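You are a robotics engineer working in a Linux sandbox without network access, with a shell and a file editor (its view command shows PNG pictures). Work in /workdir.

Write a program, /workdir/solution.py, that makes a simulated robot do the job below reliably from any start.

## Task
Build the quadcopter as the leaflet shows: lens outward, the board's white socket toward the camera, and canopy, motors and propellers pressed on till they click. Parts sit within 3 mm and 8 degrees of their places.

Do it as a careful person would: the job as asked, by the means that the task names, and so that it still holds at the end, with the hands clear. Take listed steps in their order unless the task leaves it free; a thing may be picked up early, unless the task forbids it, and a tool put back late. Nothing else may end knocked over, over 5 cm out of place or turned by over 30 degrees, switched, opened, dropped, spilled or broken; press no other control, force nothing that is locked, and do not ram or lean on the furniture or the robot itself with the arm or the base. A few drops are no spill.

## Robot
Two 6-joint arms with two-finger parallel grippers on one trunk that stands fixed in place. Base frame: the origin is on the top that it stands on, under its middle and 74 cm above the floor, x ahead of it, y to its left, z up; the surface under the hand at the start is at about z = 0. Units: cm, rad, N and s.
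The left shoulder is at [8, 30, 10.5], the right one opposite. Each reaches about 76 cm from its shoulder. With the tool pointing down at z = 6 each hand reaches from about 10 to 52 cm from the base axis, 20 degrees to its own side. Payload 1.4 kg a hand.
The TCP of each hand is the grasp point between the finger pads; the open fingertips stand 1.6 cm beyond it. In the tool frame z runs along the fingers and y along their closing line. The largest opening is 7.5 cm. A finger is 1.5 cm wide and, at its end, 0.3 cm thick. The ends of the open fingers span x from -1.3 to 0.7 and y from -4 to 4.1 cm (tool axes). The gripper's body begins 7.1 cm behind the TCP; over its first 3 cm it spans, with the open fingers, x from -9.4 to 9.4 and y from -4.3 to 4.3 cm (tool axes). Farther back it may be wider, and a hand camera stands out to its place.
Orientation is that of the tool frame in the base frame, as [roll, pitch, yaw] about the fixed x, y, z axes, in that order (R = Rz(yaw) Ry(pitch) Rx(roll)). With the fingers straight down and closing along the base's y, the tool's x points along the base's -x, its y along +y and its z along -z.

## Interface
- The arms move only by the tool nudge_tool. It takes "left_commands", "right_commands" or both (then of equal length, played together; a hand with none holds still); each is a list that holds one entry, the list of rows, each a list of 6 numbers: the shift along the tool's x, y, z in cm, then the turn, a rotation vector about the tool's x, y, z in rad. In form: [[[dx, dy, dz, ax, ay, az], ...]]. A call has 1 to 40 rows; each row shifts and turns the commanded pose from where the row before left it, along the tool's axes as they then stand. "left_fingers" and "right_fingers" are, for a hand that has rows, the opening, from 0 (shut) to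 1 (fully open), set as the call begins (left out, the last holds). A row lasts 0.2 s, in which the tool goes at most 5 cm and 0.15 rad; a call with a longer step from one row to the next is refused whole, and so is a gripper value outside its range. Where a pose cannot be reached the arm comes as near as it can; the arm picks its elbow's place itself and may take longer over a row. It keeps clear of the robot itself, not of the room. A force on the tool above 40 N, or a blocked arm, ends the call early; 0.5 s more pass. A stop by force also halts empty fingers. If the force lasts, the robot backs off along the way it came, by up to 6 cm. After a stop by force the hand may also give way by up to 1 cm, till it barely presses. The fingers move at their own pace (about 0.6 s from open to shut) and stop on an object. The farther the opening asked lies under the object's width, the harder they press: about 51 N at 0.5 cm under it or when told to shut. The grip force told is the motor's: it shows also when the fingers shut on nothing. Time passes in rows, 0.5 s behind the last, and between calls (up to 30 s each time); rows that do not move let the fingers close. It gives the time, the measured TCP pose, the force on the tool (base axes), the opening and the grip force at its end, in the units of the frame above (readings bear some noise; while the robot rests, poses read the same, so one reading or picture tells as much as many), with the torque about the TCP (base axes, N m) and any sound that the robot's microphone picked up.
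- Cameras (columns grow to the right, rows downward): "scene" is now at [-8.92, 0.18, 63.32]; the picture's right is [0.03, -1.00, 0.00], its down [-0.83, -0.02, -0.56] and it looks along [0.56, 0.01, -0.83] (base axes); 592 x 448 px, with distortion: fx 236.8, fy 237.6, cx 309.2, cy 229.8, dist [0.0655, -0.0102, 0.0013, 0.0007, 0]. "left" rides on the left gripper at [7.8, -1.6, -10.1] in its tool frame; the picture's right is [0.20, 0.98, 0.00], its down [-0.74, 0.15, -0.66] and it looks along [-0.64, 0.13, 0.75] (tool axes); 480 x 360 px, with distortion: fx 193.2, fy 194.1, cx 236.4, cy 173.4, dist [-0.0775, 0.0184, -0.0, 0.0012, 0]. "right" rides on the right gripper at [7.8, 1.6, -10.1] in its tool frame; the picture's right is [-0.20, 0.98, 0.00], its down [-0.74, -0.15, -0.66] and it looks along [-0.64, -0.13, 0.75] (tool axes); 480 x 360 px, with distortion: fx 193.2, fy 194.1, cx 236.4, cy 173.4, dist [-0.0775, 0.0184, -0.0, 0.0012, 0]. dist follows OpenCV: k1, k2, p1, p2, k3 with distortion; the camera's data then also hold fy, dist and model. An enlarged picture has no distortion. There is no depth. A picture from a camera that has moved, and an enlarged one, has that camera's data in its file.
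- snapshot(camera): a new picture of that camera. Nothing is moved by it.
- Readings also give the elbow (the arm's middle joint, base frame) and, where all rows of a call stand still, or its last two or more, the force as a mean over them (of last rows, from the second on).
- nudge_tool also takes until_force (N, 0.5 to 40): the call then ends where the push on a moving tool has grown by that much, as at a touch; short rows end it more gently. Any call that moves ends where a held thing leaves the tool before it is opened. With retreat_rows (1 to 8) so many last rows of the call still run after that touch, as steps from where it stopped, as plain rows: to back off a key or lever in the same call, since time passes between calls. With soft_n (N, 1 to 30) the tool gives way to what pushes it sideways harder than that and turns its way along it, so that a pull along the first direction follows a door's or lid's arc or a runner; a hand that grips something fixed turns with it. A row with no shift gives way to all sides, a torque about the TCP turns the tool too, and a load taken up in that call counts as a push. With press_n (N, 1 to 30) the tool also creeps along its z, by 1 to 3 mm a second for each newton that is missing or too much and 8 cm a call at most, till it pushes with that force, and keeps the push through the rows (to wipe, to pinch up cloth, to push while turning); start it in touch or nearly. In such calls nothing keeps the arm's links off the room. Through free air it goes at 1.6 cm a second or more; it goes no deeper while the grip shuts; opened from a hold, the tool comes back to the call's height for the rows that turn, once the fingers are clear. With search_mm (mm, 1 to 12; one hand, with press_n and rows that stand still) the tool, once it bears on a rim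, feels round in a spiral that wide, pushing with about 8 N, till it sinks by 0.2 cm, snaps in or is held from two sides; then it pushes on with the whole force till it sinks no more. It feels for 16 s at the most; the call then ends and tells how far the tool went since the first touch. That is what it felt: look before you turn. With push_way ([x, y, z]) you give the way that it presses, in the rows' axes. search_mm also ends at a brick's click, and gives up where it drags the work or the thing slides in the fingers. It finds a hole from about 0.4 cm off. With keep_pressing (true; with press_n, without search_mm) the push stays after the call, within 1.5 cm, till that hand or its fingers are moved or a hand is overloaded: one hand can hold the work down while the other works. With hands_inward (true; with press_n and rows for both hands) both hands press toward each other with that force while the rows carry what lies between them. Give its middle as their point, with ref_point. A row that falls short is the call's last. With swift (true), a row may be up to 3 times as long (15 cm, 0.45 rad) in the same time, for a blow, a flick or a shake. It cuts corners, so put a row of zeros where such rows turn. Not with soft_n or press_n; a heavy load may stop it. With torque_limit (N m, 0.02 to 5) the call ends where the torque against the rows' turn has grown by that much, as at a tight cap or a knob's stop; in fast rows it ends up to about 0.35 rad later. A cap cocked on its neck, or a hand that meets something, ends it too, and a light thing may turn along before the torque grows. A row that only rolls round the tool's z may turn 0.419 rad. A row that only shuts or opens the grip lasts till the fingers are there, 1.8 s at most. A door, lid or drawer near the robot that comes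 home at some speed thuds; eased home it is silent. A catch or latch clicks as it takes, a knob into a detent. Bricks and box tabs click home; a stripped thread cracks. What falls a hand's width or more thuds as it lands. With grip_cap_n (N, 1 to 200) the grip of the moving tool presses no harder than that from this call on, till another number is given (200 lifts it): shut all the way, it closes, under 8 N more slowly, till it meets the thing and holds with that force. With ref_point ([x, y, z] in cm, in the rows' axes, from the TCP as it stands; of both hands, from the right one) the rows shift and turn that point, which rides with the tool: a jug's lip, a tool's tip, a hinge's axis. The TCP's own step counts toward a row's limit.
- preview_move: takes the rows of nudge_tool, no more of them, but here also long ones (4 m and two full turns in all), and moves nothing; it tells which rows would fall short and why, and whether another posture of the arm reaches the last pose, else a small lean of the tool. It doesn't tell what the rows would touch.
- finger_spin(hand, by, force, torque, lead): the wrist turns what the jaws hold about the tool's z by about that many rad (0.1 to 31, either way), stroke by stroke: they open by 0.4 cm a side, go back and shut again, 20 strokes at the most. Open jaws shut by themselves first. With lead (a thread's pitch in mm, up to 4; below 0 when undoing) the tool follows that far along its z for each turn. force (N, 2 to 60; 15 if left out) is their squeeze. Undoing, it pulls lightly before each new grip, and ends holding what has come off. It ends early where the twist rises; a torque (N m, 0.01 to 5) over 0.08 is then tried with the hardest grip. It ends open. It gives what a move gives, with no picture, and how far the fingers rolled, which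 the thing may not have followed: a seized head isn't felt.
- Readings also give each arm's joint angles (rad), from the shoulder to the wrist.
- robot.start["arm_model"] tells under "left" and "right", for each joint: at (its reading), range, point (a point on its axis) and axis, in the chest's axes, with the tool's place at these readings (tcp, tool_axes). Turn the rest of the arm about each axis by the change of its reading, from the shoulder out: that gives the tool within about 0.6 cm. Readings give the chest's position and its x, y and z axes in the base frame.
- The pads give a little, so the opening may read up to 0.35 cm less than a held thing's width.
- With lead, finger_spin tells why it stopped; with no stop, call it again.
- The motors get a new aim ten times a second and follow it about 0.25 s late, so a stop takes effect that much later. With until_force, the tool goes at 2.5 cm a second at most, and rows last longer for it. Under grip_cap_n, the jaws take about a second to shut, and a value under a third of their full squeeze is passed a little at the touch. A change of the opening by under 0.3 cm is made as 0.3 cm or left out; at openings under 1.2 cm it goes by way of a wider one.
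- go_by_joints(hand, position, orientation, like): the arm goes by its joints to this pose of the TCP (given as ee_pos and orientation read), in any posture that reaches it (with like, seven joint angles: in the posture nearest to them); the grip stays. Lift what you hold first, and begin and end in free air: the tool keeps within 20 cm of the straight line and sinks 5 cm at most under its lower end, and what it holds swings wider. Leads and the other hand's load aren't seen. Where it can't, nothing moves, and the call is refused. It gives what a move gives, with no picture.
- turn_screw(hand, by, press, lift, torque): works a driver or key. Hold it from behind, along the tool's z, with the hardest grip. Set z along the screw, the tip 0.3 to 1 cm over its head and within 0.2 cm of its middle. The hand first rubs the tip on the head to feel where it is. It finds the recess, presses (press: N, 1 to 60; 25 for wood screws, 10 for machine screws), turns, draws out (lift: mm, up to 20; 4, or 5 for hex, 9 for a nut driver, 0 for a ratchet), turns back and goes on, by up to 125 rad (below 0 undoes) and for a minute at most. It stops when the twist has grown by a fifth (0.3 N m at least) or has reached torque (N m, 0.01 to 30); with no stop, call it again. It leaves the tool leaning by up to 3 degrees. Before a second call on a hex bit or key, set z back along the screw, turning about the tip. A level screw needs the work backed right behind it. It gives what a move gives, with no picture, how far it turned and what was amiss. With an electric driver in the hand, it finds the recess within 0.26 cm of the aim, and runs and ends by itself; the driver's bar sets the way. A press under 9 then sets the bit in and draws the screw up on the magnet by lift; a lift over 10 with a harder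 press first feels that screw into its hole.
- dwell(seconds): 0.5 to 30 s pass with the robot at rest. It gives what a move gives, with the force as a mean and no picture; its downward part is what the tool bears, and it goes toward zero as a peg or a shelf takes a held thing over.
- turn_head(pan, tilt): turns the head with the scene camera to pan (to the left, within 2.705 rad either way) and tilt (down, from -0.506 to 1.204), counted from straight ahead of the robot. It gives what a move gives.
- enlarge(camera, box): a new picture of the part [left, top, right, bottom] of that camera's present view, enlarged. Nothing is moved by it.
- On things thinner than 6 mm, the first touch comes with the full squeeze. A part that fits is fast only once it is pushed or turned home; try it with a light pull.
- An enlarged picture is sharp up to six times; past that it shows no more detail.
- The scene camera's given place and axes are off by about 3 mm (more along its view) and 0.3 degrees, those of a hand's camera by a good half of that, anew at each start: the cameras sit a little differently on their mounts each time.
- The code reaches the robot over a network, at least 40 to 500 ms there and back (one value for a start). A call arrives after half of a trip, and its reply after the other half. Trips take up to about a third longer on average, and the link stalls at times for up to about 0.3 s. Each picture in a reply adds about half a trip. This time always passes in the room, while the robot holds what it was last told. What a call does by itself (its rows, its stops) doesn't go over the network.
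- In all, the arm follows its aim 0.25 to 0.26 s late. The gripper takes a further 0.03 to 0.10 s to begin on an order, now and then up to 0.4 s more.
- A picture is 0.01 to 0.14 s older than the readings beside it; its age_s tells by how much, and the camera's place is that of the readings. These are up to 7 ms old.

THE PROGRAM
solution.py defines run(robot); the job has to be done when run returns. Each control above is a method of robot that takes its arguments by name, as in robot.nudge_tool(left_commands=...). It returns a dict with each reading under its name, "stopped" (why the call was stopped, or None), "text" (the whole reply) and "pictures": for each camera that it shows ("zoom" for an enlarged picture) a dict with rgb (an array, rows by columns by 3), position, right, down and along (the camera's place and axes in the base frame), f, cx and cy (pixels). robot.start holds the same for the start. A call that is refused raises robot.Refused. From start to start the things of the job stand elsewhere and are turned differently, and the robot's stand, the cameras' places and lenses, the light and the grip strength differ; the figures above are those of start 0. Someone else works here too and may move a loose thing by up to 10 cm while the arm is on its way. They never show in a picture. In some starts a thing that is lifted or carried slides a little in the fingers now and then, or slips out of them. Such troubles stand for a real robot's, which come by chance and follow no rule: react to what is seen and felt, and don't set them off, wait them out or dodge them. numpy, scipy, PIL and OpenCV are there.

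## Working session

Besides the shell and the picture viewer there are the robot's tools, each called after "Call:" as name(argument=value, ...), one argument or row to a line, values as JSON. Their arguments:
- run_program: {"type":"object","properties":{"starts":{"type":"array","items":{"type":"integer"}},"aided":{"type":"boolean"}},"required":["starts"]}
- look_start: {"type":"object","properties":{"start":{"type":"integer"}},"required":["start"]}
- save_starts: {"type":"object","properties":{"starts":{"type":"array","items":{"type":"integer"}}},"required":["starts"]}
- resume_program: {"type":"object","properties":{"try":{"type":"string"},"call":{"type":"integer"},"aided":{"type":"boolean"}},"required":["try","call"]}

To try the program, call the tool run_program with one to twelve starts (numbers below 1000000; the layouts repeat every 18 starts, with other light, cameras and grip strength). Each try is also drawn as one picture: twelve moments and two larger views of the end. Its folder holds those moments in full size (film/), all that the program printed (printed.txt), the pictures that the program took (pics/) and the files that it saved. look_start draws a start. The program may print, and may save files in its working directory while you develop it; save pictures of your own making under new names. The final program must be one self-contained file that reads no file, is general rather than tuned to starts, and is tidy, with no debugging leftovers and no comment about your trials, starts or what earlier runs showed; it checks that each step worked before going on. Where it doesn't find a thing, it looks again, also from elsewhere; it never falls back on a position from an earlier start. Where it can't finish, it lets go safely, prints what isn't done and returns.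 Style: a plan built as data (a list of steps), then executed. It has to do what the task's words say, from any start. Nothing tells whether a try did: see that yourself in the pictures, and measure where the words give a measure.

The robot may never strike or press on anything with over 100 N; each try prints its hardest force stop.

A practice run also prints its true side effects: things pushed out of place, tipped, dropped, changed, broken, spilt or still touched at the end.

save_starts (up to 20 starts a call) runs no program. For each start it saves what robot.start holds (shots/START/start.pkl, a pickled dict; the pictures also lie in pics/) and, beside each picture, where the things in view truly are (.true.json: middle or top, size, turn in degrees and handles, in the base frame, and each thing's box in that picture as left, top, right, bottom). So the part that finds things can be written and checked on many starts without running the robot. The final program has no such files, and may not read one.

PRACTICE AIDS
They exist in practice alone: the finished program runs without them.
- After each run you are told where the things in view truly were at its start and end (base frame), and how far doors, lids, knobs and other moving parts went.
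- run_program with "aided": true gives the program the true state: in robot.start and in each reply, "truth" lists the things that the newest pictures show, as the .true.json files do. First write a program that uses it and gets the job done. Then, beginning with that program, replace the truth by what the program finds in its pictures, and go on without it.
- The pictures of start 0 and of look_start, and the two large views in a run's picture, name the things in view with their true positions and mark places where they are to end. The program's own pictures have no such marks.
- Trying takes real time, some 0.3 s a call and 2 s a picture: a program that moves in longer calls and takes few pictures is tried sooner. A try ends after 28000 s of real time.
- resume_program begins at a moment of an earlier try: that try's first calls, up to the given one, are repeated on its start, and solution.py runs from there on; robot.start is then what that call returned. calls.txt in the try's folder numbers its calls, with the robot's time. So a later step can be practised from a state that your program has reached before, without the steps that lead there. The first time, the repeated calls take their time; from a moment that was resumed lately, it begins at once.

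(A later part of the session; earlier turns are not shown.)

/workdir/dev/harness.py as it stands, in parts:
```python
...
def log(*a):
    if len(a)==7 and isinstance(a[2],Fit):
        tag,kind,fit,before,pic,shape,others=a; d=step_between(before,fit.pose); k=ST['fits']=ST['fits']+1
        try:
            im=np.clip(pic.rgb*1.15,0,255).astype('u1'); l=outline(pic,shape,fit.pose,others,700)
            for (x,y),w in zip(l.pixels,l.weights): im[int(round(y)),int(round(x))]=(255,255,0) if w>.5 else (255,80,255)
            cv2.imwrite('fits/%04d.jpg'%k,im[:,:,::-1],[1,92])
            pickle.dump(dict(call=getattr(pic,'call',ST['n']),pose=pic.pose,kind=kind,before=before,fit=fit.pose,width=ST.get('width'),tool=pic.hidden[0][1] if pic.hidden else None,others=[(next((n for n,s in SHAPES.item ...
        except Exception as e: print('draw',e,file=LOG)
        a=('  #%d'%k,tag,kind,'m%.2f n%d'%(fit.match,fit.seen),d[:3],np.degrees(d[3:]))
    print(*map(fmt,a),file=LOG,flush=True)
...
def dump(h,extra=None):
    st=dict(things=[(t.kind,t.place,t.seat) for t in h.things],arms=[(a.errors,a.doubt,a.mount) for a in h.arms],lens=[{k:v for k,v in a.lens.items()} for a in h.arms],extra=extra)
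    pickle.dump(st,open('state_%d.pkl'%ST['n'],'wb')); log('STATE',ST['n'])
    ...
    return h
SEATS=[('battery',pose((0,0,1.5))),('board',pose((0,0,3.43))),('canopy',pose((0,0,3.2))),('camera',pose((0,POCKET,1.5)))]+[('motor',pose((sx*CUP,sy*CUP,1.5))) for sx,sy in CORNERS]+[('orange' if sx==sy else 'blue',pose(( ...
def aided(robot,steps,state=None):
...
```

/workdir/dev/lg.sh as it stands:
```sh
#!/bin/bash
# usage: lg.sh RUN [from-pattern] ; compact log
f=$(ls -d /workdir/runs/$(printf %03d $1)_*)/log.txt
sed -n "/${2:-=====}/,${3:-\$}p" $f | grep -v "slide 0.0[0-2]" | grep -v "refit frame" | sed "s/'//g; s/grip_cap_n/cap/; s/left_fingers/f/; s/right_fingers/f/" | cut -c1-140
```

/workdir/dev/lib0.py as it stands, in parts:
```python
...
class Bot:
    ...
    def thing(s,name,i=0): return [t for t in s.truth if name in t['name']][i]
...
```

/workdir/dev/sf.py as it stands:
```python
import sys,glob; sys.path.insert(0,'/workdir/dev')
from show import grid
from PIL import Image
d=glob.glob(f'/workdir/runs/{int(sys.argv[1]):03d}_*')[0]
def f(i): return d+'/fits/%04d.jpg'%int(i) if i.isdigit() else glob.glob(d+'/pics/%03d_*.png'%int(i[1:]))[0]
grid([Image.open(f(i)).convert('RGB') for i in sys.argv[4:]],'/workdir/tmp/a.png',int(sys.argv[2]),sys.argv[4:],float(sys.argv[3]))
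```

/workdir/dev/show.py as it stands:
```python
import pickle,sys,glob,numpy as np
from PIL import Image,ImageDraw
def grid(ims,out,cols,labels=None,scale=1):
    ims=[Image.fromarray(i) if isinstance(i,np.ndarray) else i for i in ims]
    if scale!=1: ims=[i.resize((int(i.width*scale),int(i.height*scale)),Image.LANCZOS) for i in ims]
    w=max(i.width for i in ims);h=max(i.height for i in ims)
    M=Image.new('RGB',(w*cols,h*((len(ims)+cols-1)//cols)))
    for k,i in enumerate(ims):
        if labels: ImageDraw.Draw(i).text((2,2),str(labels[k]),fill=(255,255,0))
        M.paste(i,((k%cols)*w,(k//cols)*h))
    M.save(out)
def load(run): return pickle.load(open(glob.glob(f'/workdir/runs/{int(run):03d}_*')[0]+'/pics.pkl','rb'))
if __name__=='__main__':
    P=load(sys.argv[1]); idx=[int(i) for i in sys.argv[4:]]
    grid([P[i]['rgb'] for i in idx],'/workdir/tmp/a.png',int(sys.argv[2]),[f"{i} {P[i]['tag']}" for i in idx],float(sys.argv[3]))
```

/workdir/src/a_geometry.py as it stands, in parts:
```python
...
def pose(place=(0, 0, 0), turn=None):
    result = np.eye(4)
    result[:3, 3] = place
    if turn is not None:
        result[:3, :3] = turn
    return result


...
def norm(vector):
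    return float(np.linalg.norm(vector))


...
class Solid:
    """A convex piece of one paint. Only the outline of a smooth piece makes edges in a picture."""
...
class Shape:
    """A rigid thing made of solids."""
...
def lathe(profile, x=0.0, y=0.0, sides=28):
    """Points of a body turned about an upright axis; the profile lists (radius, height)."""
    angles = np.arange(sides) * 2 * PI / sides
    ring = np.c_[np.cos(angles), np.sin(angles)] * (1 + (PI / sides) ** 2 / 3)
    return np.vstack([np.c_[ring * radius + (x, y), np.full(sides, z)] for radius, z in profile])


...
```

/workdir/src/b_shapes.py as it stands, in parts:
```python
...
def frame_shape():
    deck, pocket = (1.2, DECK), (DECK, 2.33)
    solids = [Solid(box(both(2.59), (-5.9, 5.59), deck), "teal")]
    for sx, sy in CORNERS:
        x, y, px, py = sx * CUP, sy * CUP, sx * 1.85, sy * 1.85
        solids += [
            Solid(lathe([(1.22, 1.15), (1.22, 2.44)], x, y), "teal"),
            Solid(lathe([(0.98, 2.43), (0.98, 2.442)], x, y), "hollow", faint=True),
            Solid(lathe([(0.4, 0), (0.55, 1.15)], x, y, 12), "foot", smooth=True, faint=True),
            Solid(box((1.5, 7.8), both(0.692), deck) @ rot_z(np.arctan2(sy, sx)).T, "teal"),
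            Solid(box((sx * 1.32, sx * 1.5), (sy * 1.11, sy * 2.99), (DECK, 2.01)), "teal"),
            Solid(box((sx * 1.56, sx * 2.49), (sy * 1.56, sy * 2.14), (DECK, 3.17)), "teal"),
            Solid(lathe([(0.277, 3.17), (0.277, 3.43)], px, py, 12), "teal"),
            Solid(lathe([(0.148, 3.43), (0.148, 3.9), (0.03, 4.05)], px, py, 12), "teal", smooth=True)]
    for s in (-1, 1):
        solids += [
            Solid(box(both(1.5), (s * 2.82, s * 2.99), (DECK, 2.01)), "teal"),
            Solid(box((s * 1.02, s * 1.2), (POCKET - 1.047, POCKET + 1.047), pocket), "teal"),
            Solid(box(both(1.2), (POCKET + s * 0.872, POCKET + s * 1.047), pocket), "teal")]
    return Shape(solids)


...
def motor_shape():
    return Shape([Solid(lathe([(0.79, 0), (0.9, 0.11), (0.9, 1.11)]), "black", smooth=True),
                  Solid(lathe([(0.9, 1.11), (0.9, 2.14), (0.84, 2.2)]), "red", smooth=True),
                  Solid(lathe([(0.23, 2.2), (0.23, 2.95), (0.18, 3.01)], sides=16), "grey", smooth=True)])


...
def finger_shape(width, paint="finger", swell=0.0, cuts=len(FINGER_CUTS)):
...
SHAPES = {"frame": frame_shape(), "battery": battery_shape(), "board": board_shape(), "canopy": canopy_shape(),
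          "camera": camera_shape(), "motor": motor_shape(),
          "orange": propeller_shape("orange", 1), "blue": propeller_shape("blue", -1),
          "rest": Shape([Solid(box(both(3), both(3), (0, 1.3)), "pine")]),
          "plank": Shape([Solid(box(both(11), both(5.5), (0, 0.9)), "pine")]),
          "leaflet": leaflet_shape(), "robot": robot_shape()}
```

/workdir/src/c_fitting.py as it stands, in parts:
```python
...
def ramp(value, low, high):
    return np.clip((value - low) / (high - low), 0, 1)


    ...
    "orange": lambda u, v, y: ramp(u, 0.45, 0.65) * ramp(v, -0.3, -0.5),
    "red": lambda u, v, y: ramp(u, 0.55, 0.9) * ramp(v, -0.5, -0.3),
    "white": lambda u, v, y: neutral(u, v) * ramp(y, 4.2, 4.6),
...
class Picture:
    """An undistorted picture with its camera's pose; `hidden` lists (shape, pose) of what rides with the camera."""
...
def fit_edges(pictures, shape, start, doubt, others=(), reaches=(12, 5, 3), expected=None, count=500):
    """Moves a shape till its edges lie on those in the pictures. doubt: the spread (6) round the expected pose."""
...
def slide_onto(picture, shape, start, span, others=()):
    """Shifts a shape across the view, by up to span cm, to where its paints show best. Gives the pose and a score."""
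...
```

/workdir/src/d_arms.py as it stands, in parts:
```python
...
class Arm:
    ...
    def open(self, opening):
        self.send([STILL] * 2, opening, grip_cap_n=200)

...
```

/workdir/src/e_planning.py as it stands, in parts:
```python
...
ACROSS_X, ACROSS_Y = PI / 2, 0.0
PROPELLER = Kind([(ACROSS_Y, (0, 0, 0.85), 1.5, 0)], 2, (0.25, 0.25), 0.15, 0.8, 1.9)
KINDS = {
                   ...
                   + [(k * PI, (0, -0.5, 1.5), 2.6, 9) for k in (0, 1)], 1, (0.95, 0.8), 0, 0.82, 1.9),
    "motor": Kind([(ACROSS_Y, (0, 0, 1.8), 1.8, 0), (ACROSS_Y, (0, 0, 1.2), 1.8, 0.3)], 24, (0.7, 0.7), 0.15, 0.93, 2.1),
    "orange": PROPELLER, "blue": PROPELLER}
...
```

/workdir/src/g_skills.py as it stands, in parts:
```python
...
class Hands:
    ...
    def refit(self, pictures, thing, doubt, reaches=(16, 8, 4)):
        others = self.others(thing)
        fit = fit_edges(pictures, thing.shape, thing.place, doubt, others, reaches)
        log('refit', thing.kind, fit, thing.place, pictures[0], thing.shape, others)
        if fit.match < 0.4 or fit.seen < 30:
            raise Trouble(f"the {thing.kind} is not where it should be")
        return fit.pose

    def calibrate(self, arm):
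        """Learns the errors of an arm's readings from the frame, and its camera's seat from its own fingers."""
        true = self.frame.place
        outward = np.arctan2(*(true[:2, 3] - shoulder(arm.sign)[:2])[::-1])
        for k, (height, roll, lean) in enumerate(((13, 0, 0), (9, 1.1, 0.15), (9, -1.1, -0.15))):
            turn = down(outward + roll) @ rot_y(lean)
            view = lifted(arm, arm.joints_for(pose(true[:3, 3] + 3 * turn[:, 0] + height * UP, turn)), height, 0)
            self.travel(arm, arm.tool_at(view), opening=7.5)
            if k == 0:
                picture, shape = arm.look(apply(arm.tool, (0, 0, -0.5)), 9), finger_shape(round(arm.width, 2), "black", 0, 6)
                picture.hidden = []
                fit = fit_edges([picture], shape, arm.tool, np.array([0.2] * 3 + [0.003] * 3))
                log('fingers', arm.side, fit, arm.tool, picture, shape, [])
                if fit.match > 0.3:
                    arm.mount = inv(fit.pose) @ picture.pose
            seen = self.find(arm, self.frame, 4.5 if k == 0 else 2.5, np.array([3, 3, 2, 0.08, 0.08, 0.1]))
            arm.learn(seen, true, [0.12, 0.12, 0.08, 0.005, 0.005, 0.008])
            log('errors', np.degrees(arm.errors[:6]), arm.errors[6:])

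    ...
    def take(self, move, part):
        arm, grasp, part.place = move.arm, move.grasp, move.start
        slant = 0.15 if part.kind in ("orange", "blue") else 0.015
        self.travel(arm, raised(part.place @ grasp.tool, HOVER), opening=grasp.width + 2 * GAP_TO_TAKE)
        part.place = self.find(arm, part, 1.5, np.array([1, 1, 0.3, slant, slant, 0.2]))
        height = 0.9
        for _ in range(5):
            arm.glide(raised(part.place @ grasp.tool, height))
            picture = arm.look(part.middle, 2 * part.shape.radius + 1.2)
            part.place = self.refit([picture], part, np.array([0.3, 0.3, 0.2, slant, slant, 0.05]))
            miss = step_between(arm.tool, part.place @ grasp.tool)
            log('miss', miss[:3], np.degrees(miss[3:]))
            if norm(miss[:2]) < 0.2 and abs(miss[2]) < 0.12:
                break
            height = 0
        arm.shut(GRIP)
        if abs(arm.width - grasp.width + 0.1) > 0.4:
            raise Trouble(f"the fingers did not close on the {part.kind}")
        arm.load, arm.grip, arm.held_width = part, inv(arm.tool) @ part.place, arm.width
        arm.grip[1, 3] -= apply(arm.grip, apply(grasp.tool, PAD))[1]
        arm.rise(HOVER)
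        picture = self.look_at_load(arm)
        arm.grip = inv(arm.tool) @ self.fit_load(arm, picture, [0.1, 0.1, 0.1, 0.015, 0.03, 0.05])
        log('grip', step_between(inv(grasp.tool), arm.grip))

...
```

```bash
cd /workdir && python3 - <<'EOF'
import re
def sub(path,a,b,n=1):
    s=open(path).read(); assert a in s,(path,a); open(path,'w').write(s.replace(a,b,n))
sub('src/b_shapes.py','''    return Shape([Solid(lathe([(0.79, 0), (0.9, 0.11), (0.9, 1.11)]), "black", smooth=True),
                  Solid(lathe([(0.9, 1.11), (0.9, 2.14), (0.84, 2.2)]), "red", smooth=True),
''','''    return Shape([Solid(lathe([(0.79, 0), (0.9, 0.11), (0.9, 1.11)]), "grey", smooth=True),
                  Solid(lathe([(0.9, 1.11), (0.9, 2.09), (0.79, 2.2)]), "red"),
                  Solid(lathe([(0.655, 2.19), (0.655, 2.202)]), "copper"),
                  Solid(lathe([(0.43, 2.19), (0.43, 2.204)]), "red"),
''')
sub('src/b_shapes.py','lathe([(0.4, 0), (0.55, 1.15)], x, y, 12)','lathe([(0.4, 0), (0.55, 1.15)], x, y, 12)')
sub('src/c_fitting.py','"red": lambda u, v, y: ramp(u, 0.55, 0.9) * ramp(v, -0.5, -0.3),','"red": lambda u, v, y: ramp(u, 0.3, 0.6) * ramp(u + v, 0.15, 0.4),')
sub('src/g_skills.py','''            part.place = self.refit([picture], part, np.array([0.3, 0.3, 0.2, slant, slant, 0.05]))
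''','''            part.place = self.touch_up(picture, part, np.array([0.2, 0.2, 0.15, slant, slant, 0.05]))
''')
sub('src/g_skills.py','''    def calibrate(self, arm):''','''    def touch_up(self, picture, thing, doubt):
        """A better pose for a thing that has just been seen well, or else the old one."""
        others = self.others(thing)
        start, _ = slide_onto(picture, thing.shape, thing.place, 0.4, others)
        fit = fit_edges([picture], thing.shape, start, doubt, others, (10, 5, 3), thing.place)
        log('touch', thing.kind, fit, thing.place, picture, thing.shape, others)
        return fit.pose if fit.match > 0.4 and norm(fit.pose[:3, 3] - thing.place[:3, 3]) < 0.6 else thing.place

    def calibrate(self, arm):''')
sub('dev/harness.py',"pickle.dump(dict(call=getattr(pic,'call',ST['n']),","pickle.dump(dict(jpg=cv2.imencode('.jpg',np.clip(pic.rgb,0,255).astype('u1'),[1,97])[1],f=pic.f,centre=pic.centre,call=getattr(pic,'call',ST['n']),")
EOF
cat > solution.py <<'EOF'
import sys; sys.path.insert(0,'/workdir/dev')
def run(robot):
    import harness
    harness.aided(robot,[4,5],'/workdir/runs/016_start1/state_129.pkl')
EOF
cat >> dev/devtools.py <<'EOF'
def loadfit(run,n):
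    d=pickle.load(open(glob.glob(f'/workdir/runs/{int(run):03d}_*' if str(run).isdigit() else f'/workdir/runs/{run}')[0]+'/fits/%04d.pkl'%n,'rb'))
    P=d['pose']; p=Picture(dict(rgb=cv2.imdecode(d['jpg'],1),f=d['f'],cx=d['centre'][0]+.5,cy=d['centre'][1]+.5,position=P[:3,3],right=P[:3,0],down=P[:3,1],along=P[:3,2]))
    if d['tool'] is not None: p.hidden=[(finger_shape(round(d['width'],2)),d['tool'])]
    d['others']=[(SHAPES[k],T) for k,T in d['others'] if k]; return p,d
EOF
```

```text
(no output)
```

Call:
resume_program(
  try="016_start1",
  call=129,
  aided=true,
)

```text
start 1: the program ran to its end; ended at 292 s after 93 calls; force stops 0; side effects: none; picture: runs/019_start1/film.png
truly, at the start (base frame, cm): quadcopter frame middle [22.8, 7.4, 2.0], turned -81.0 degrees; flight battery middle [31.4, 34.0, 0.8], turned 176.0 degrees; flight board middle [36.0, 24.3, 1.9], turned -122.0 degrees; flight camera middle [23.3, 33.1, 1.2], turned 50.0 degrees; quadcopter motor middle [38.2, 15.3, 0.9], turned -116.0 degrees; quadcopter motor middle [44.7, 46.0, 0.9], turned 5.0 degrees; quadcopter motor middle [34.6, 9.6, 0.9], turned 155.0 degrees; quadcopter motor middle [46.6, 17.0, 0.9], turned 178.0 degrees; orange propeller middle [42.4, -29.5, 0.6], turned 14.0 degrees; blue propeller middle [17.6, -15.4, 0.6], turned -137.0 degrees; orange propeller middle [40.9, 4.0, 0.6], turned -96.0 degrees; blue propeller middle [34.0, -13.8, 1.5], turned 95.0 degrees; white canopy middle [46.1, -1.6, 1.3], turned -90.0 degrees; board rest middle [36.0, 24.3, 0.7], turned -122.0 degrees; propeller board middle [34.8, -14.5, 0.8], turned -90.0 degrees; quadcopter leaflet middle [60.9, 10.0, 13.3], turned -90.0 degrees
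truly, at the end (base frame, cm): quadcopter frame middle [22.7, 7.4, 2.0], turned -81.0 degrees; flight battery middle [22.6, 7.4, 2.4], turned 99.0 degrees; flight camera middle [17.6, 6.5, 2.8], turned -81.0 degrees; quadcopter motor middle [17.6, 0.2, 3.1], turned 138.0 degrees; quadcopter motor middle [15.6, 12.5, 3.1], turned -66.0 degrees; orange propeller middle [42.4, -29.5, 0.6], turned 14.0 degrees; blue propeller middle [17.6, -15.4, 0.6], turned -137.0 degrees; orange propeller middle [40.9, 4.0, 0.6], turned -96.0 degrees; blue propeller middle [34.0, -13.8, 1.5], turned 95.0 degrees; white canopy middle [22.7, 7.4, 4.5], turned -170.0 degrees; propeller board middle [34.8, -14.5, 0.8], turned -90.0 degrees; board rest middle [36.0, 24.3, 0.7], turned -122.0 degrees; quadcopter leaflet middle [60.9, 10.0, 13.3], turned -90.0 degrees
calls 222 clock 291.1 wall 229.73566842079163
```

```bash
cd /workdir && dev/lg.sh 19 | cut -c1-120 | head -90
```

```text
===== motor
MOVE left True 42.00 36.54 5.58
130 t164 L24 {f: 0.45} -> [33.63 9.44 6.43] F0 0 1 w3.41 g0  
  #1 find motor m0.65 n629 [-0.06 0.39 -0.04] [-0.22 -0.24 0.49]
132 t166 L3  -> [33.38 9.85 2.95] F-1 -0 0 w3.41 g0  
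  #2 touch motor m0.72 n695 [-0.15 0.05 0.02] [0.07 0.28 -0.06]
miss [0.02 0.01 -0.84] [0.10 0.23 -0.09]
134 t167 L1  -> [33.43 9.94 1.96] F-4 1 3 w3.41 g0  
  #3 touch motor m0.73 n678 [-0.01 0.03 0.01] [0.08 0.03 0.04]
miss [-0.03 -0.05 0.17] [0.01 0.02 -0.15]
136 t168 L1  -> [33.50 9.87 2.04] F-0 1 -0 w3.41 g0  
  #4 touch motor m0.75 n678 [-0.01 -0.07 0.01] [0.01 -0.05 -0.01]
miss [-0.11 -0.05 0.09] [0.14 0.11 -0.24]
138 t171 L5 {cap: 35, f: 0.0} -> [33.52 9.86 2.13] F0 -1 -1 w1.66 g35  
139 t172 L3  -> [33.50 9.82 5.91] F1 1 -2 w1.66 g36  
  #5 refit motor m0.79 n569 [-0.05 0.04 0.01] [-0.37 0.18 0.50]
grip [0.12 0.01 -0.11 -0.00 0.00 -0.01]
141 t178 L23  -> [20.08 18.31 7.51] F1 0 0 w1.66 g36  
  #6 refit motor m0.84 n568 [-0.00 -0.00 0.01] [-0.02 0.02 -0.01]
143 t180 L3  -> [20.29 18.17 3.77] F-0 -0 2 w1.66 g36  
144 t182 L8 {press_n: 2} -> [20.34 18.00 3.55] F-1 2 4 w1.66 g36  
landed [0.14 -0.26 0.15 -0.02 0.00 0.01]
146 t183 L2 {cap: 200, f: 0.33} -> [20.33 18.01 3.53] F0 0 1 w2.46 g0  
147 t184 L3  -> [20.13 17.93 7.36] F-1 -0 -1 w2.46 g0  
  #7 find motor m0.98 n499 [0.17 0.06 0.16] [0.36 -0.86 0.08]
MOVE left False 0.93 0.28 0.77
149 t194 L37 {f: 0.45} -> [19.67 17.48 7.02] F-0 0 1 w3.35 g0  
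  #8 find motor m0.73 n632 [0.36 -0.21 -0.02] [-0.12 0.79 1.53]
151 t196 L3  -> [20.32 17.08 3.98] F-0 -0 0 w3.35 g0  
  #9 touch motor m0.52 n689 [-0.09 -0.00 -0.07] [-0.21 -0.06 -0.12]
miss [-0.26 -0.02 -1.06] [-0.57 -0.04 0.13]
153 t197 L1  -> [20.06 17.09 2.90] F1 -1 1 w3.35 g0  
  #10 touch motor m0.52 n681 [-0.08 -0.04 0.03] [0.13 0.11 -0.62]
miss [-0.08 -0.09 0.06] [-0.14 0.29 -0.28]
155 t200 L5 {cap: 35, f: 0.0} -> [19.96 17.00 2.81] F-1 -0 -1 w1.66 g33  
156 t201 L3  -> [19.97 17.02 6.70] F-1 -1 -1 w1.66 g32  
  #11 refit motor m0.52 n582 [-0.00 -0.01 -0.01] [-0.03 -0.01 0.43]
grip [0.02 0.00 -0.15 0.00 0.00 -0.00]
158 t208 L29  -> [15.08 11.82 8.86] F0 -0 1 w1.66 g33  
  #12 refit motor m0.62 n583 [-0.01 -0.01 0.02] [0.15 -0.01 -0.00]
  #13 find frame m0.82 n237 [-0.08 0.13 -0.04] [0.26 0.28 0.09]
161 t211 L7  -> [15.11 11.89 6.86] F1 1 0 w1.66 g33  
  #15 refit motor m0.65 n313 [-0.00 0.01 -0.02] [0.17 0.18 0.02]
miss [0.06 0.02 2.10] [-0.09 -0.08 0.19] F [0.80 0.60 0.30]
163 t213 L7  -> [15.13 11.95 6.05] F1 -0 1 w1.66 g33  
  #17 refit motor m0.62 n302 [-0.00 0.01 -0.02] [-0.03 0.16 0.02]
miss [0.02 0.03 1.32] [-0.26 -0.07 0.18] F [0.60 -0.10 0.90]
165 t216 L7  -> [15.01 11.97 5.47] F0 -0 0 w1.66 g33  
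166 t217 L1  -> [14.96 11.95 5.20] F0 -1 -2 w1.66 g32  
167 t218 L1  -> [15.01 11.93 5.10] F-1 0 0 w1.66 g32  
168 t218 L1  -> [14.97 11.89 4.92] F1 2 8 w1.66 g32  
  #19 refit motor m0.60 n251 [0.01 0.01 -0.03] [-0.03 -0.02 0.02]
miss [0.06 -0.02 0.21] [0.24 -0.12 -0.24] F [1.10 1.60 8.10]
ENTER motor 0.22
170 t221 L8 {press_n: 12} -> [14.95 11.89 4.79] F1 2 13 w1.66 g32  {heard: snap}
171 t223 L8 {press_n: 1} -> [14.91 11.90 4.84] F1 2 3 w1.66 g33  
  #21 refit motor m0.59 n246 [0.01 0.02 -0.04] [0.20 -0.08 0.02]
miss [0.02 -0.02 0.11] [-0.02 0.02 -0.30] F [1.10 1.70 2.70]
173 t225 L2 {cap: 200, f: 0.33} -> [14.97 11.87 4.80] F1 -1 -0 w2.46 g0  
174 t226 L3  -> [15.06 11.84 8.65] F0 0 -1 w2.46 g0  
  #22 find frame m0.84 n221 [0.13 0.08 -0.05] [0.17 0.10 0.06]
  #23 refit motor m0.76 n615 [-0.05 -0.04 0.16] [-0.07 -0.02 -0.87]
SEATED motor [-0.05 -0.04 0.16] [-0.07 -0.02 -0.87]
  #24 refit motor m0.69 n613 [-0.02 0.04 0.00] [-0.00 -0.00 0.02]
seat [-6.24 -6.21 1.50]
STATE 176
===== motor
MOVE left True 24.00 43.08 7.22
177 t235 L24 {f: 0.45} -> [37.59 14.16 5.80] F-2 1 -1 w3.35 g0  
  #25 find motor m0.76 n338 [-0.11 0.39 -0.25] [-0.79 -0.08 0.41]
179 t236 L3  -> [37.84 14.45 2.58] F-0 -0 -0 w3.35 g0  
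  #26 touch motor m0.66 n536 [0.00 0.03 0.15] [0.30 -0.33 -0.47]
miss [-0.17 0.03 -0.96] [0.05 -0.07 -0.32]
181 t238 L1  -> [37.62 14.52 1.64] F0 -0 1 w3.35 g0  
  #27 touch motor m0.65 n524 [-0.07 -0.09 0.06] [0.03 -0.05 -0.25]
miss [-0.03 -0.13 0.03] [0.05 -0.17 -0.47]
183 t240 L5 {cap: 35, f: 0.0} -> [37.56 14.49 1.57] F0 -0 1 w1.69 g33  
184 t241 L3  -> [37.54 14.55 5.21] F-0 0 -1 w1.69 g33  
  #28 refit motor m0.68 n413 [-0.04 -0.05 0.00] [-0.49 0.05 0.04]
grip [-0.08 -0.01 -0.16 -0.01 -0.01 -0.00]
186 t249 L31  -> [21.13 19.60 6.71] F-0 -0 -1 w1.69 g33  
  #29 refit motor m0.68 n357 [0.06 0.03 -0.01] [0.32 -0.62 -0.11]
188 t250 L3  -> [21.07 19.30 3.14] F0 1 1 w1.69 g32  
189 t253 L8 {press_n: 2} -> [21.11 19.32 2.82] F1 0 -0 w1.69 g33  
landed [-0.02 -0.09 0.27 0.00 -0.00 -0.00]
191 t254 L2 {cap: 200, f: 0.33} -> [21.19 19.38 2.86] F-1 -0 -0 w2.49 g0  
192 t256 L3  -> [21.21 19.26 6.78] F0 -0 -1 w2.49 g0  
  #30 find motor m0.68 n585 [-0.54 -0.19 0.19] [0.47 -0.08 3.21]
MOVE left False 0.48 0.18 1.01
194 t261 L15 {f: 0.45} -> [21.19 19.22 7.71] F0 0 0 w3.39 g0  
```

```bash
cd /workdir && dev/lg.sh 19 | cut -c1-120 | tail -n +91 | grep "====\|MOVE\|ENTER\|blocked\|SEATED\|heard\|Trouble\|^miss\|seat"; python3 dev/sf.py 19 4 0.8 3 6 7 10 15 19 23 30; ls runs/019_start1 runs/019_start1/film
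```

```text
miss [0.04 0.08 -0.91] [0.11 -0.17 -1.49]
miss [-0.01 0.12 0.04] [0.08 0.09 -0.85]
miss [0.12 0.08 1.99] [-0.08 -0.32 -0.43] F [-0.10 -0.60 1.00]
miss [0.08 0.05 1.30] [0.01 0.21 0.23] F [-0.20 -0.20 0.20]
miss [-0.01 -0.03 0.25] [-0.20 -0.06 -0.23] F [0.40 0.10 5.60]
ENTER motor 0.25
216 t286 L8 {press_n: 20} -> [16.76 -0.24 4.78] F2 3 20 w1.66 g32  {heard: snap}
miss [0.04 -0.05 0.09] [-0.64 -0.37 -0.34] F [-0.60 0.90 0.90]
SEATED motor [-0.04 -0.05 0.16] [-0.21 0.09 -1.02]
seat [6.18 -6.18 1.50]
runs/019_start1:
calls.txt
film
film.png
fits
log.txt
pics
printed.txt
solution.py
state_129.pkl
state_176.pkl
state_222.pkl

runs/019_start1/film:
00_126s.png
01_135s.png
02_142s.png
03_164s.png
04_178s.png
05_194s.png
06_208s.png
07_221s.png
08_235s.png
09_262s.png
10_278s.png
11_292s.png
```

View /workdir/tmp/a.png

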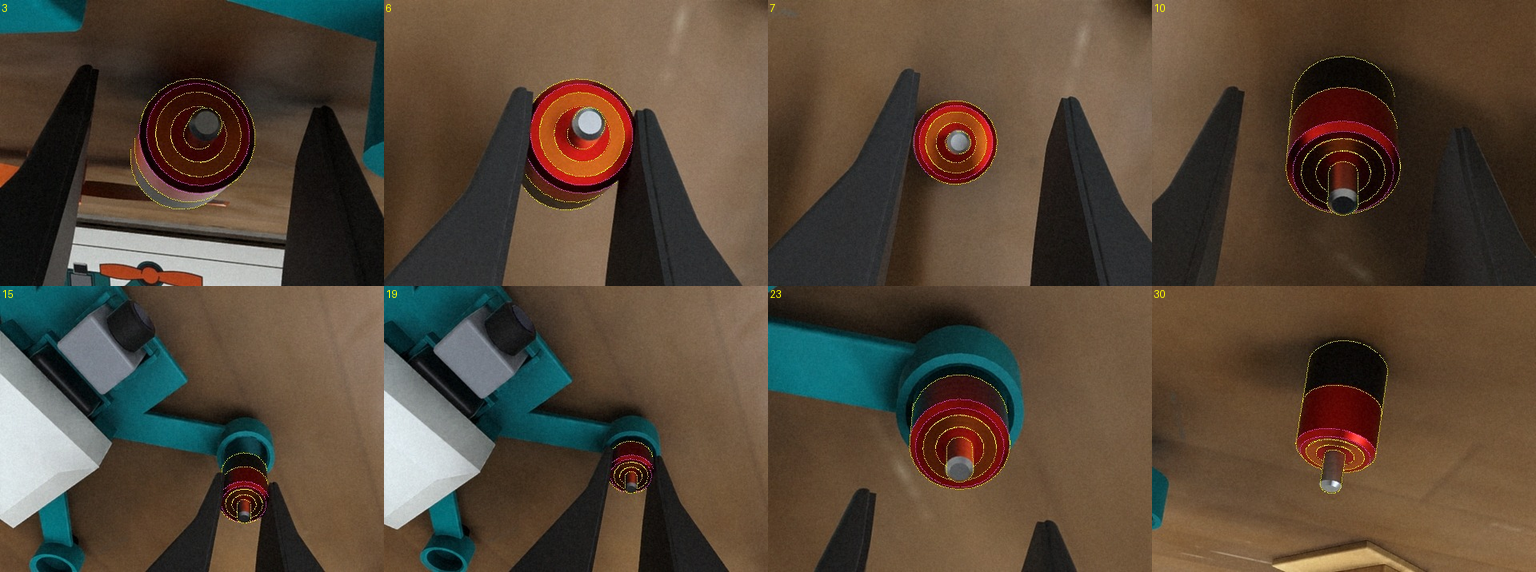

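```bash
cd /workdir && cat > solution.py <<'EOF'
import sys; sys.path.insert(0,'/workdir/dev')
def run(robot):
    import harness
    harness.aided(robot,[6,7,8,9,10,11],'/workdir/runs/019_start1/state_222.pkl')
EOF
python3 - <<'EOF'
import pickle
d=pickle.load(open('/workdir/runs/018_start22/survey.pkl','rb'))
for t in d['truth']:
    if 'prop' in t['name'] or 'frame' in t['name']: print(t)
EOF
```

```text
{'name': 'quadcopter frame', 'centre': [18.0, -9.3, 2.0], 'size': [14.8, 14.8, 4.0], 'yaw': 98.0, 'tilt': 0, 'foot_top_z': [0.0, 4.1]}
{'name': 'orange propeller', 'centre': [22.9, -47.8, 0.8], 'size': [8.8, 1.5, 1.1], 'yaw': -9.0, 'tilt': 90, 'foot_top_z': [-0.2, 1.7]}
{'name': 'blue propeller', 'centre': [44.5, -15.4, 0.6], 'size': [8.8, 1.5, 1.1], 'yaw': 122.0, 'tilt': 0, 'foot_top_z': [0.0, 1.1]}
{'name': 'orange propeller', 'centre': [31.9, -13.0, 0.6], 'size': [8.8, 1.5, 1.1], 'yaw': -85.0, 'tilt': 0, 'foot_top_z': [0.0, 1.1]}
{'name': 'blue propeller', 'centre': [49.8, -43.1, 0.6], 'size': [8.8, 1.5, 1.1], 'yaw': -14.0, 'tilt': 0, 'foot_top_z': [0.0, 1.1]}
{'name': 'propeller board', 'centre': [23.1, -34.1, 0.8], 'size': [22.0, 11.0, 1.5], 'yaw': -64.0, 'tilt': 0, 'foot_top_z': [0.0, 1.5]}
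```

Call:
resume_program(
  try="019_start1",
  call=222,
  aided=true,
)

```text
start 1: the program ran to its end; ended at 613 s after 240 calls; force stops 0; side effects: none; picture: runs/020_start1/film.png
truly, at the start (base frame, cm): quadcopter frame middle [22.8, 7.4, 2.0], turned -81.0 degrees; flight battery middle [31.4, 34.0, 0.8], turned 176.0 degrees; flight board middle [36.0, 24.3, 1.9], turned -122.0 degrees; flight camera middle [23.3, 33.1, 1.2], turned 50.0 degrees; quadcopter motor middle [38.2, 15.3, 0.9], turned -116.0 degrees; quadcopter motor middle [44.7, 46.0, 0.9], turned 5.0 degrees; quadcopter motor middle [34.6, 9.6, 0.9], turned 155.0 degrees; quadcopter motor middle [46.6, 17.0, 0.9], turned 178.0 degrees; orange propeller middle [42.4, -29.5, 0.6], turned 14.0 degrees; blue propeller middle [17.6, -15.4, 0.6], turned -137.0 degrees; orange propeller middle [40.9, 4.0, 0.6], turned -96.0 degrees; blue propeller middle [34.0, -13.8, 1.5], turned 95.0 degrees; white canopy middle [46.1, -1.6, 1.3], turned -90.0 degrees; board rest middle [36.0, 24.3, 0.7], turned -122.0 degrees; propeller board middle [34.8, -14.5, 0.8], turned -90.0 degrees; quadcopter leaflet middle [60.9, 10.0, 13.3], turned -90.0 degrees
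truly, at the end (base frame, cm): quadcopter frame middle [22.9, 7.3, 2.0], turned -81.0 degrees; flight battery middle [22.8, 7.3, 2.4], turned 99.0 degrees; flight camera middle [17.8, 6.4, 2.8], turned -81.0 degrees; quadcopter motor middle [28.0, 14.5, 3.1], turned -78.0 degrees; quadcopter motor middle [15.7, 12.4, 3.1], turned -68.0 degrees; orange propeller middle [30.0, 2.2, 4.4], turned 100.0 degrees; blue propeller middle [17.7, 0.2, 4.4], turned -81.0 degrees; orange propeller middle [15.7, 12.4, 4.4], turned -80.0 degrees; blue propeller middle [28.0, 14.5, 4.4], turned 99.0 degrees; white canopy middle [22.9, 7.3, 4.5], turned -170.0 degrees; board rest middle [36.0, 24.3, 0.7], turned -122.0 degrees; propeller board middle [34.8, -14.5, 0.8], turned -90.0 degrees; quadcopter leaflet middle [60.9, 10.0, 13.3], turned -90.0 degrees
calls 462 clock 612.4 wall 686.3734378814697
```

```bash
cd /workdir && dev/lg.sh 20 | cut -c1-120 | grep "====\|MOVE\|ENTER\|blocked\|SEATED\|heard\|Trouble\|^miss.*F\|seat\|press_n"; grep -c . runs/020_start1/log.txt
```

```text
===== motor
MOVE left True 42.00 36.54 6.61
241 t317 L8 {press_n: 2} -> [26.15 21.76 3.77] F-2 0 3 w1.65 g35  
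MOVE left False 1.17 0.05 1.16
miss [-0.14 -0.05 2.12] [-0.45 0.19 -0.30] F [-0.20 0.20 -0.20]
miss [0.09 -0.06 1.25] [0.21 -0.33 0.09] F [0.00 0.10 -0.30]
miss [-0.00 0.07 0.19] [0.04 -0.17 -0.10] F [-0.40 -1.00 7.70]
ENTER motor 0.19
270 t354 L8 {press_n: 12} -> [29.57 1.57 4.43] F-1 -1 12 w1.65 g35  
271 t357 L8 {press_n: 20} -> [29.54 1.61 4.17] F-3 -1 22 w1.65 g35  {heard: snap}
272 t359 L8 {press_n: 1} -> [29.64 1.58 4.38] F-1 -0 3 w1.65 g35  
miss [-0.00 0.05 0.06] [0.86 -0.04 -0.62] F [-0.90 -0.40 2.60]
SEATED motor [0.03 0.03 0.12] [0.07 -0.35 -0.88]
seat [6.21 6.17 1.50]
===== motor
MOVE left True 0.00 0.00 7.18
294 t395 L8 {press_n: 2} -> [25.92 21.62 2.63] F0 -1 -0 w1.67 g33  
MOVE left True 41.12 36.54 5.59
311 t425 L8 {press_n: 2} -> [26.23 22.14 3.52] F-0 2 1 w1.67 g33  
MOVE left False 0.73 0.12 0.97
miss [0.01 0.09 2.30] [-0.13 -0.23 0.09] F [-0.60 0.20 -0.10]
miss [0.02 0.01 1.31] [-0.00 -0.09 0.04] F [-0.10 0.30 -0.20]
miss [0.05 0.04 0.23] [-0.03 0.05 0.15] F [0.40 -0.40 4.70]
ENTER motor 0.24
337 t463 L8 {press_n: 12} -> [27.50 13.88 4.69] F0 4 13 w1.66 g32  {heard: snap}
338 t466 L8 {press_n: 1} -> [27.53 13.91 4.80] F1 0 2 w1.66 g32  
miss [0.04 0.01 0.14] [0.10 -0.03 0.25] F [0.90 0.00 1.90]
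SEATED motor [0.02 -0.04 0.13] [0.06 0.46 0.15]
seat [-6.21 6.25 1.50]
===== orange
MOVE left False 0.00 0.26 2.76
miss [0.11 0.05 1.89] [-0.32 -0.46 -0.09] F [-0.20 -1.00 0.80]
miss [0.05 -0.07 1.24] [0.26 -0.22 -0.04] F [-0.10 0.30 0.70]
miss [0.03 0.05 0.24] [-0.24 0.20 0.15] F [-0.20 0.40 5.00]
ENTER orange 0.24
364 t496 L8 {press_n: 12} -> [15.22 11.90 5.82] F-0 -1 12 w1.40 g36  
365 t499 L8 {press_n: 20} -> [15.21 11.94 5.77] F-0 -2 20 w1.40 g36  
366 t501 L8 {press_n: 30} -> [15.06 12.17 5.33] F-0 -3 29 w1.40 g36  {heard: snap}
367 t503 L8 {press_n: 1} -> [15.22 11.95 5.75] F-1 -0 3 w1.40 g36  
miss [0.06 0.03 0.10] [-0.03 0.21 0.38] F [-0.60 -0.10 3.40]
SEATED orange [0.01 -0.03 0.16] [0.12 0.14 0.39]
seat [-6.16 -6.19 3.70]
===== blue
MOVE right False 0.00 0.10 2.27
miss [0.00 0.01 2.07] [-0.44 -0.32 0.48] F [0.50 0.50 0.50]
miss [-0.03 -0.01 1.07] [0.05 0.28 -0.07] F [-0.20 0.00 0.60]
miss [-0.01 0.02 0.21] [-0.21 -0.56 -0.06] F [-0.40 1.90 6.10]
ENTER blue 0.21
395 t535 R8 {press_n: 12} -> [18.05 0.26 6.16] F-1 2 13 w1.40 g35  
396 t537 R8 {press_n: 20} -> [18.05 0.21 5.97] F-1 2 21 w1.40 g35  {heard: snap}
397 t540 R8 {press_n: 1} -> [18.09 0.24 6.18] F-1 -2 -1 w1.40 g36  
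miss [0.00 -0.02 0.10] [-0.04 -0.61 0.05] F [-0.70 -1.90 -0.70]
SEATED blue [-0.02 -0.00 0.07] [0.12 -0.89 -0.20]
seat [6.15 -6.21 3.70]
===== orange
MOVE right False 0.00 0.21 3.49
miss [0.24 0.03 2.05] [-0.33 0.05 0.54] F [0.30 -0.40 0.10]
miss [0.01 0.04 0.91] [0.15 0.26 -0.04] F [0.90 0.90 -0.70]
miss [-0.00 0.04 0.20] [-0.11 -0.34 0.03] F [0.90 1.00 5.50]
ENTER orange 0.20
424 t570 R8 {press_n: 12} -> [30.11 2.17 6.20] F1 2 11 w1.40 g36  
425 t572 R8 {press_n: 20} -> [30.17 2.07 5.98] F-1 2 18 w1.40 g36  {heard: snap}
426 t574 R8 {press_n: 1} -> [30.20 2.15 6.16] F0 -2 2 w1.40 g36  
miss [-0.00 0.03 0.06] [0.46 -0.69 0.32] F [0.30 -1.90 2.00]
SEATED orange [0.04 -0.06 0.14] [-0.48 0.40 0.25]
seat [6.20 6.22 3.70]
===== blue
MOVE right False 18.00 18.14 5.66
miss [-0.05 0.23 1.91] [-0.23 0.08 0.17] F [1.20 1.90 1.30]
miss [-0.05 0.02 1.23] [-0.01 -0.18 0.15] F [1.40 2.70 0.50]
miss [-0.14 0.00 0.13] [0.37 0.28 -0.18] F [0.20 0.40 6.50]
ENTER blue 0.13
455 t605 R8 {press_n: 12} -> [28.15 14.37 5.98] F-2 -2 10 w1.40 g35  
456 t607 R8 {press_n: 20} -> [28.10 14.34 5.74] F-1 -2 20 w1.40 g35  {heard: snap}
457 t609 R8 {press_n: 1} -> [28.14 14.41 5.99] F-1 -3 2 w1.40 g35  
miss [-0.13 -0.03 0.01] [0.38 0.38 -0.31] F [-0.90 -2.70 2.40]
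SEATED blue [0.01 -0.05 0.12] [-0.07 -1.32 -0.70]
seat [-6.25 6.25 3.70]
400
```

View /workdir/runs/020_start1/film.png

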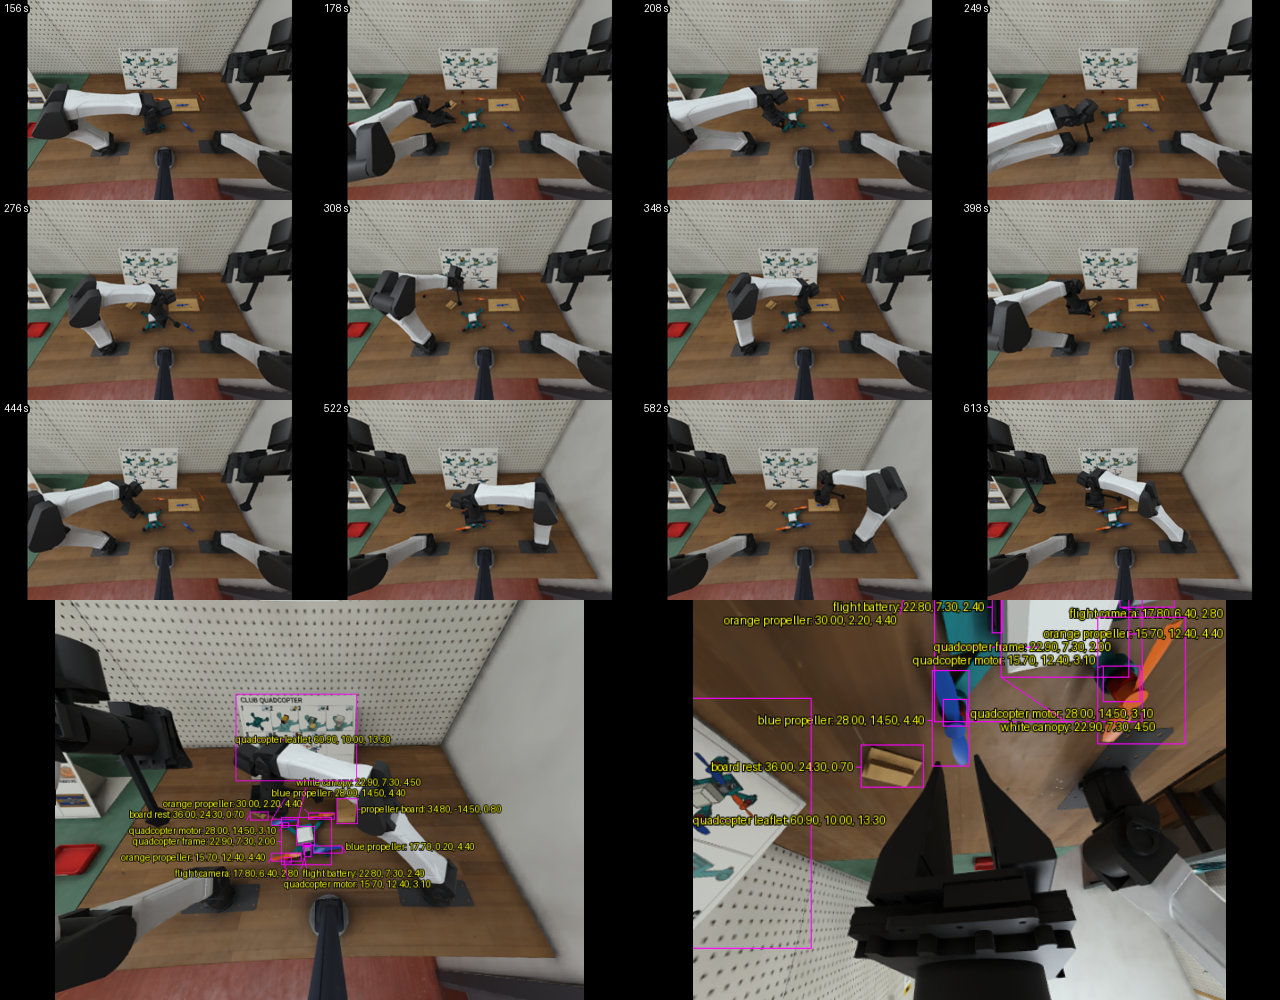

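```bash
cd /workdir && cp runs/018_start22/solution.py solution.py && cp solution.py dev/collect.py && python3 - <<'EOF'
def sub(path,a,b,n=1):
    s=open(path).read(); assert a in s,(path,a); open(path,'w').write(s.replace(a,b,n))
sub('dev/harness.py',"sy*CUP,1.5)))","sy*CUP,1.6)))"); sub('dev/harness.py',"sy*CUP,3.7)))","sy*CUP,3.8)))")
sub('src/e_planning.py','2, (0.25, 0.25), 0.15, 0.8, 1.9)','2, (0.25, 0.25), 0.13, 0.8, 1.9)')
sub('src/e_planning.py','24, (0.7, 0.7), 0.15, 0.93, 2.1)','24, (0.7, 0.7), 0.13, 0.84, 2.0)')
EOF
```

```text
(no output)
```

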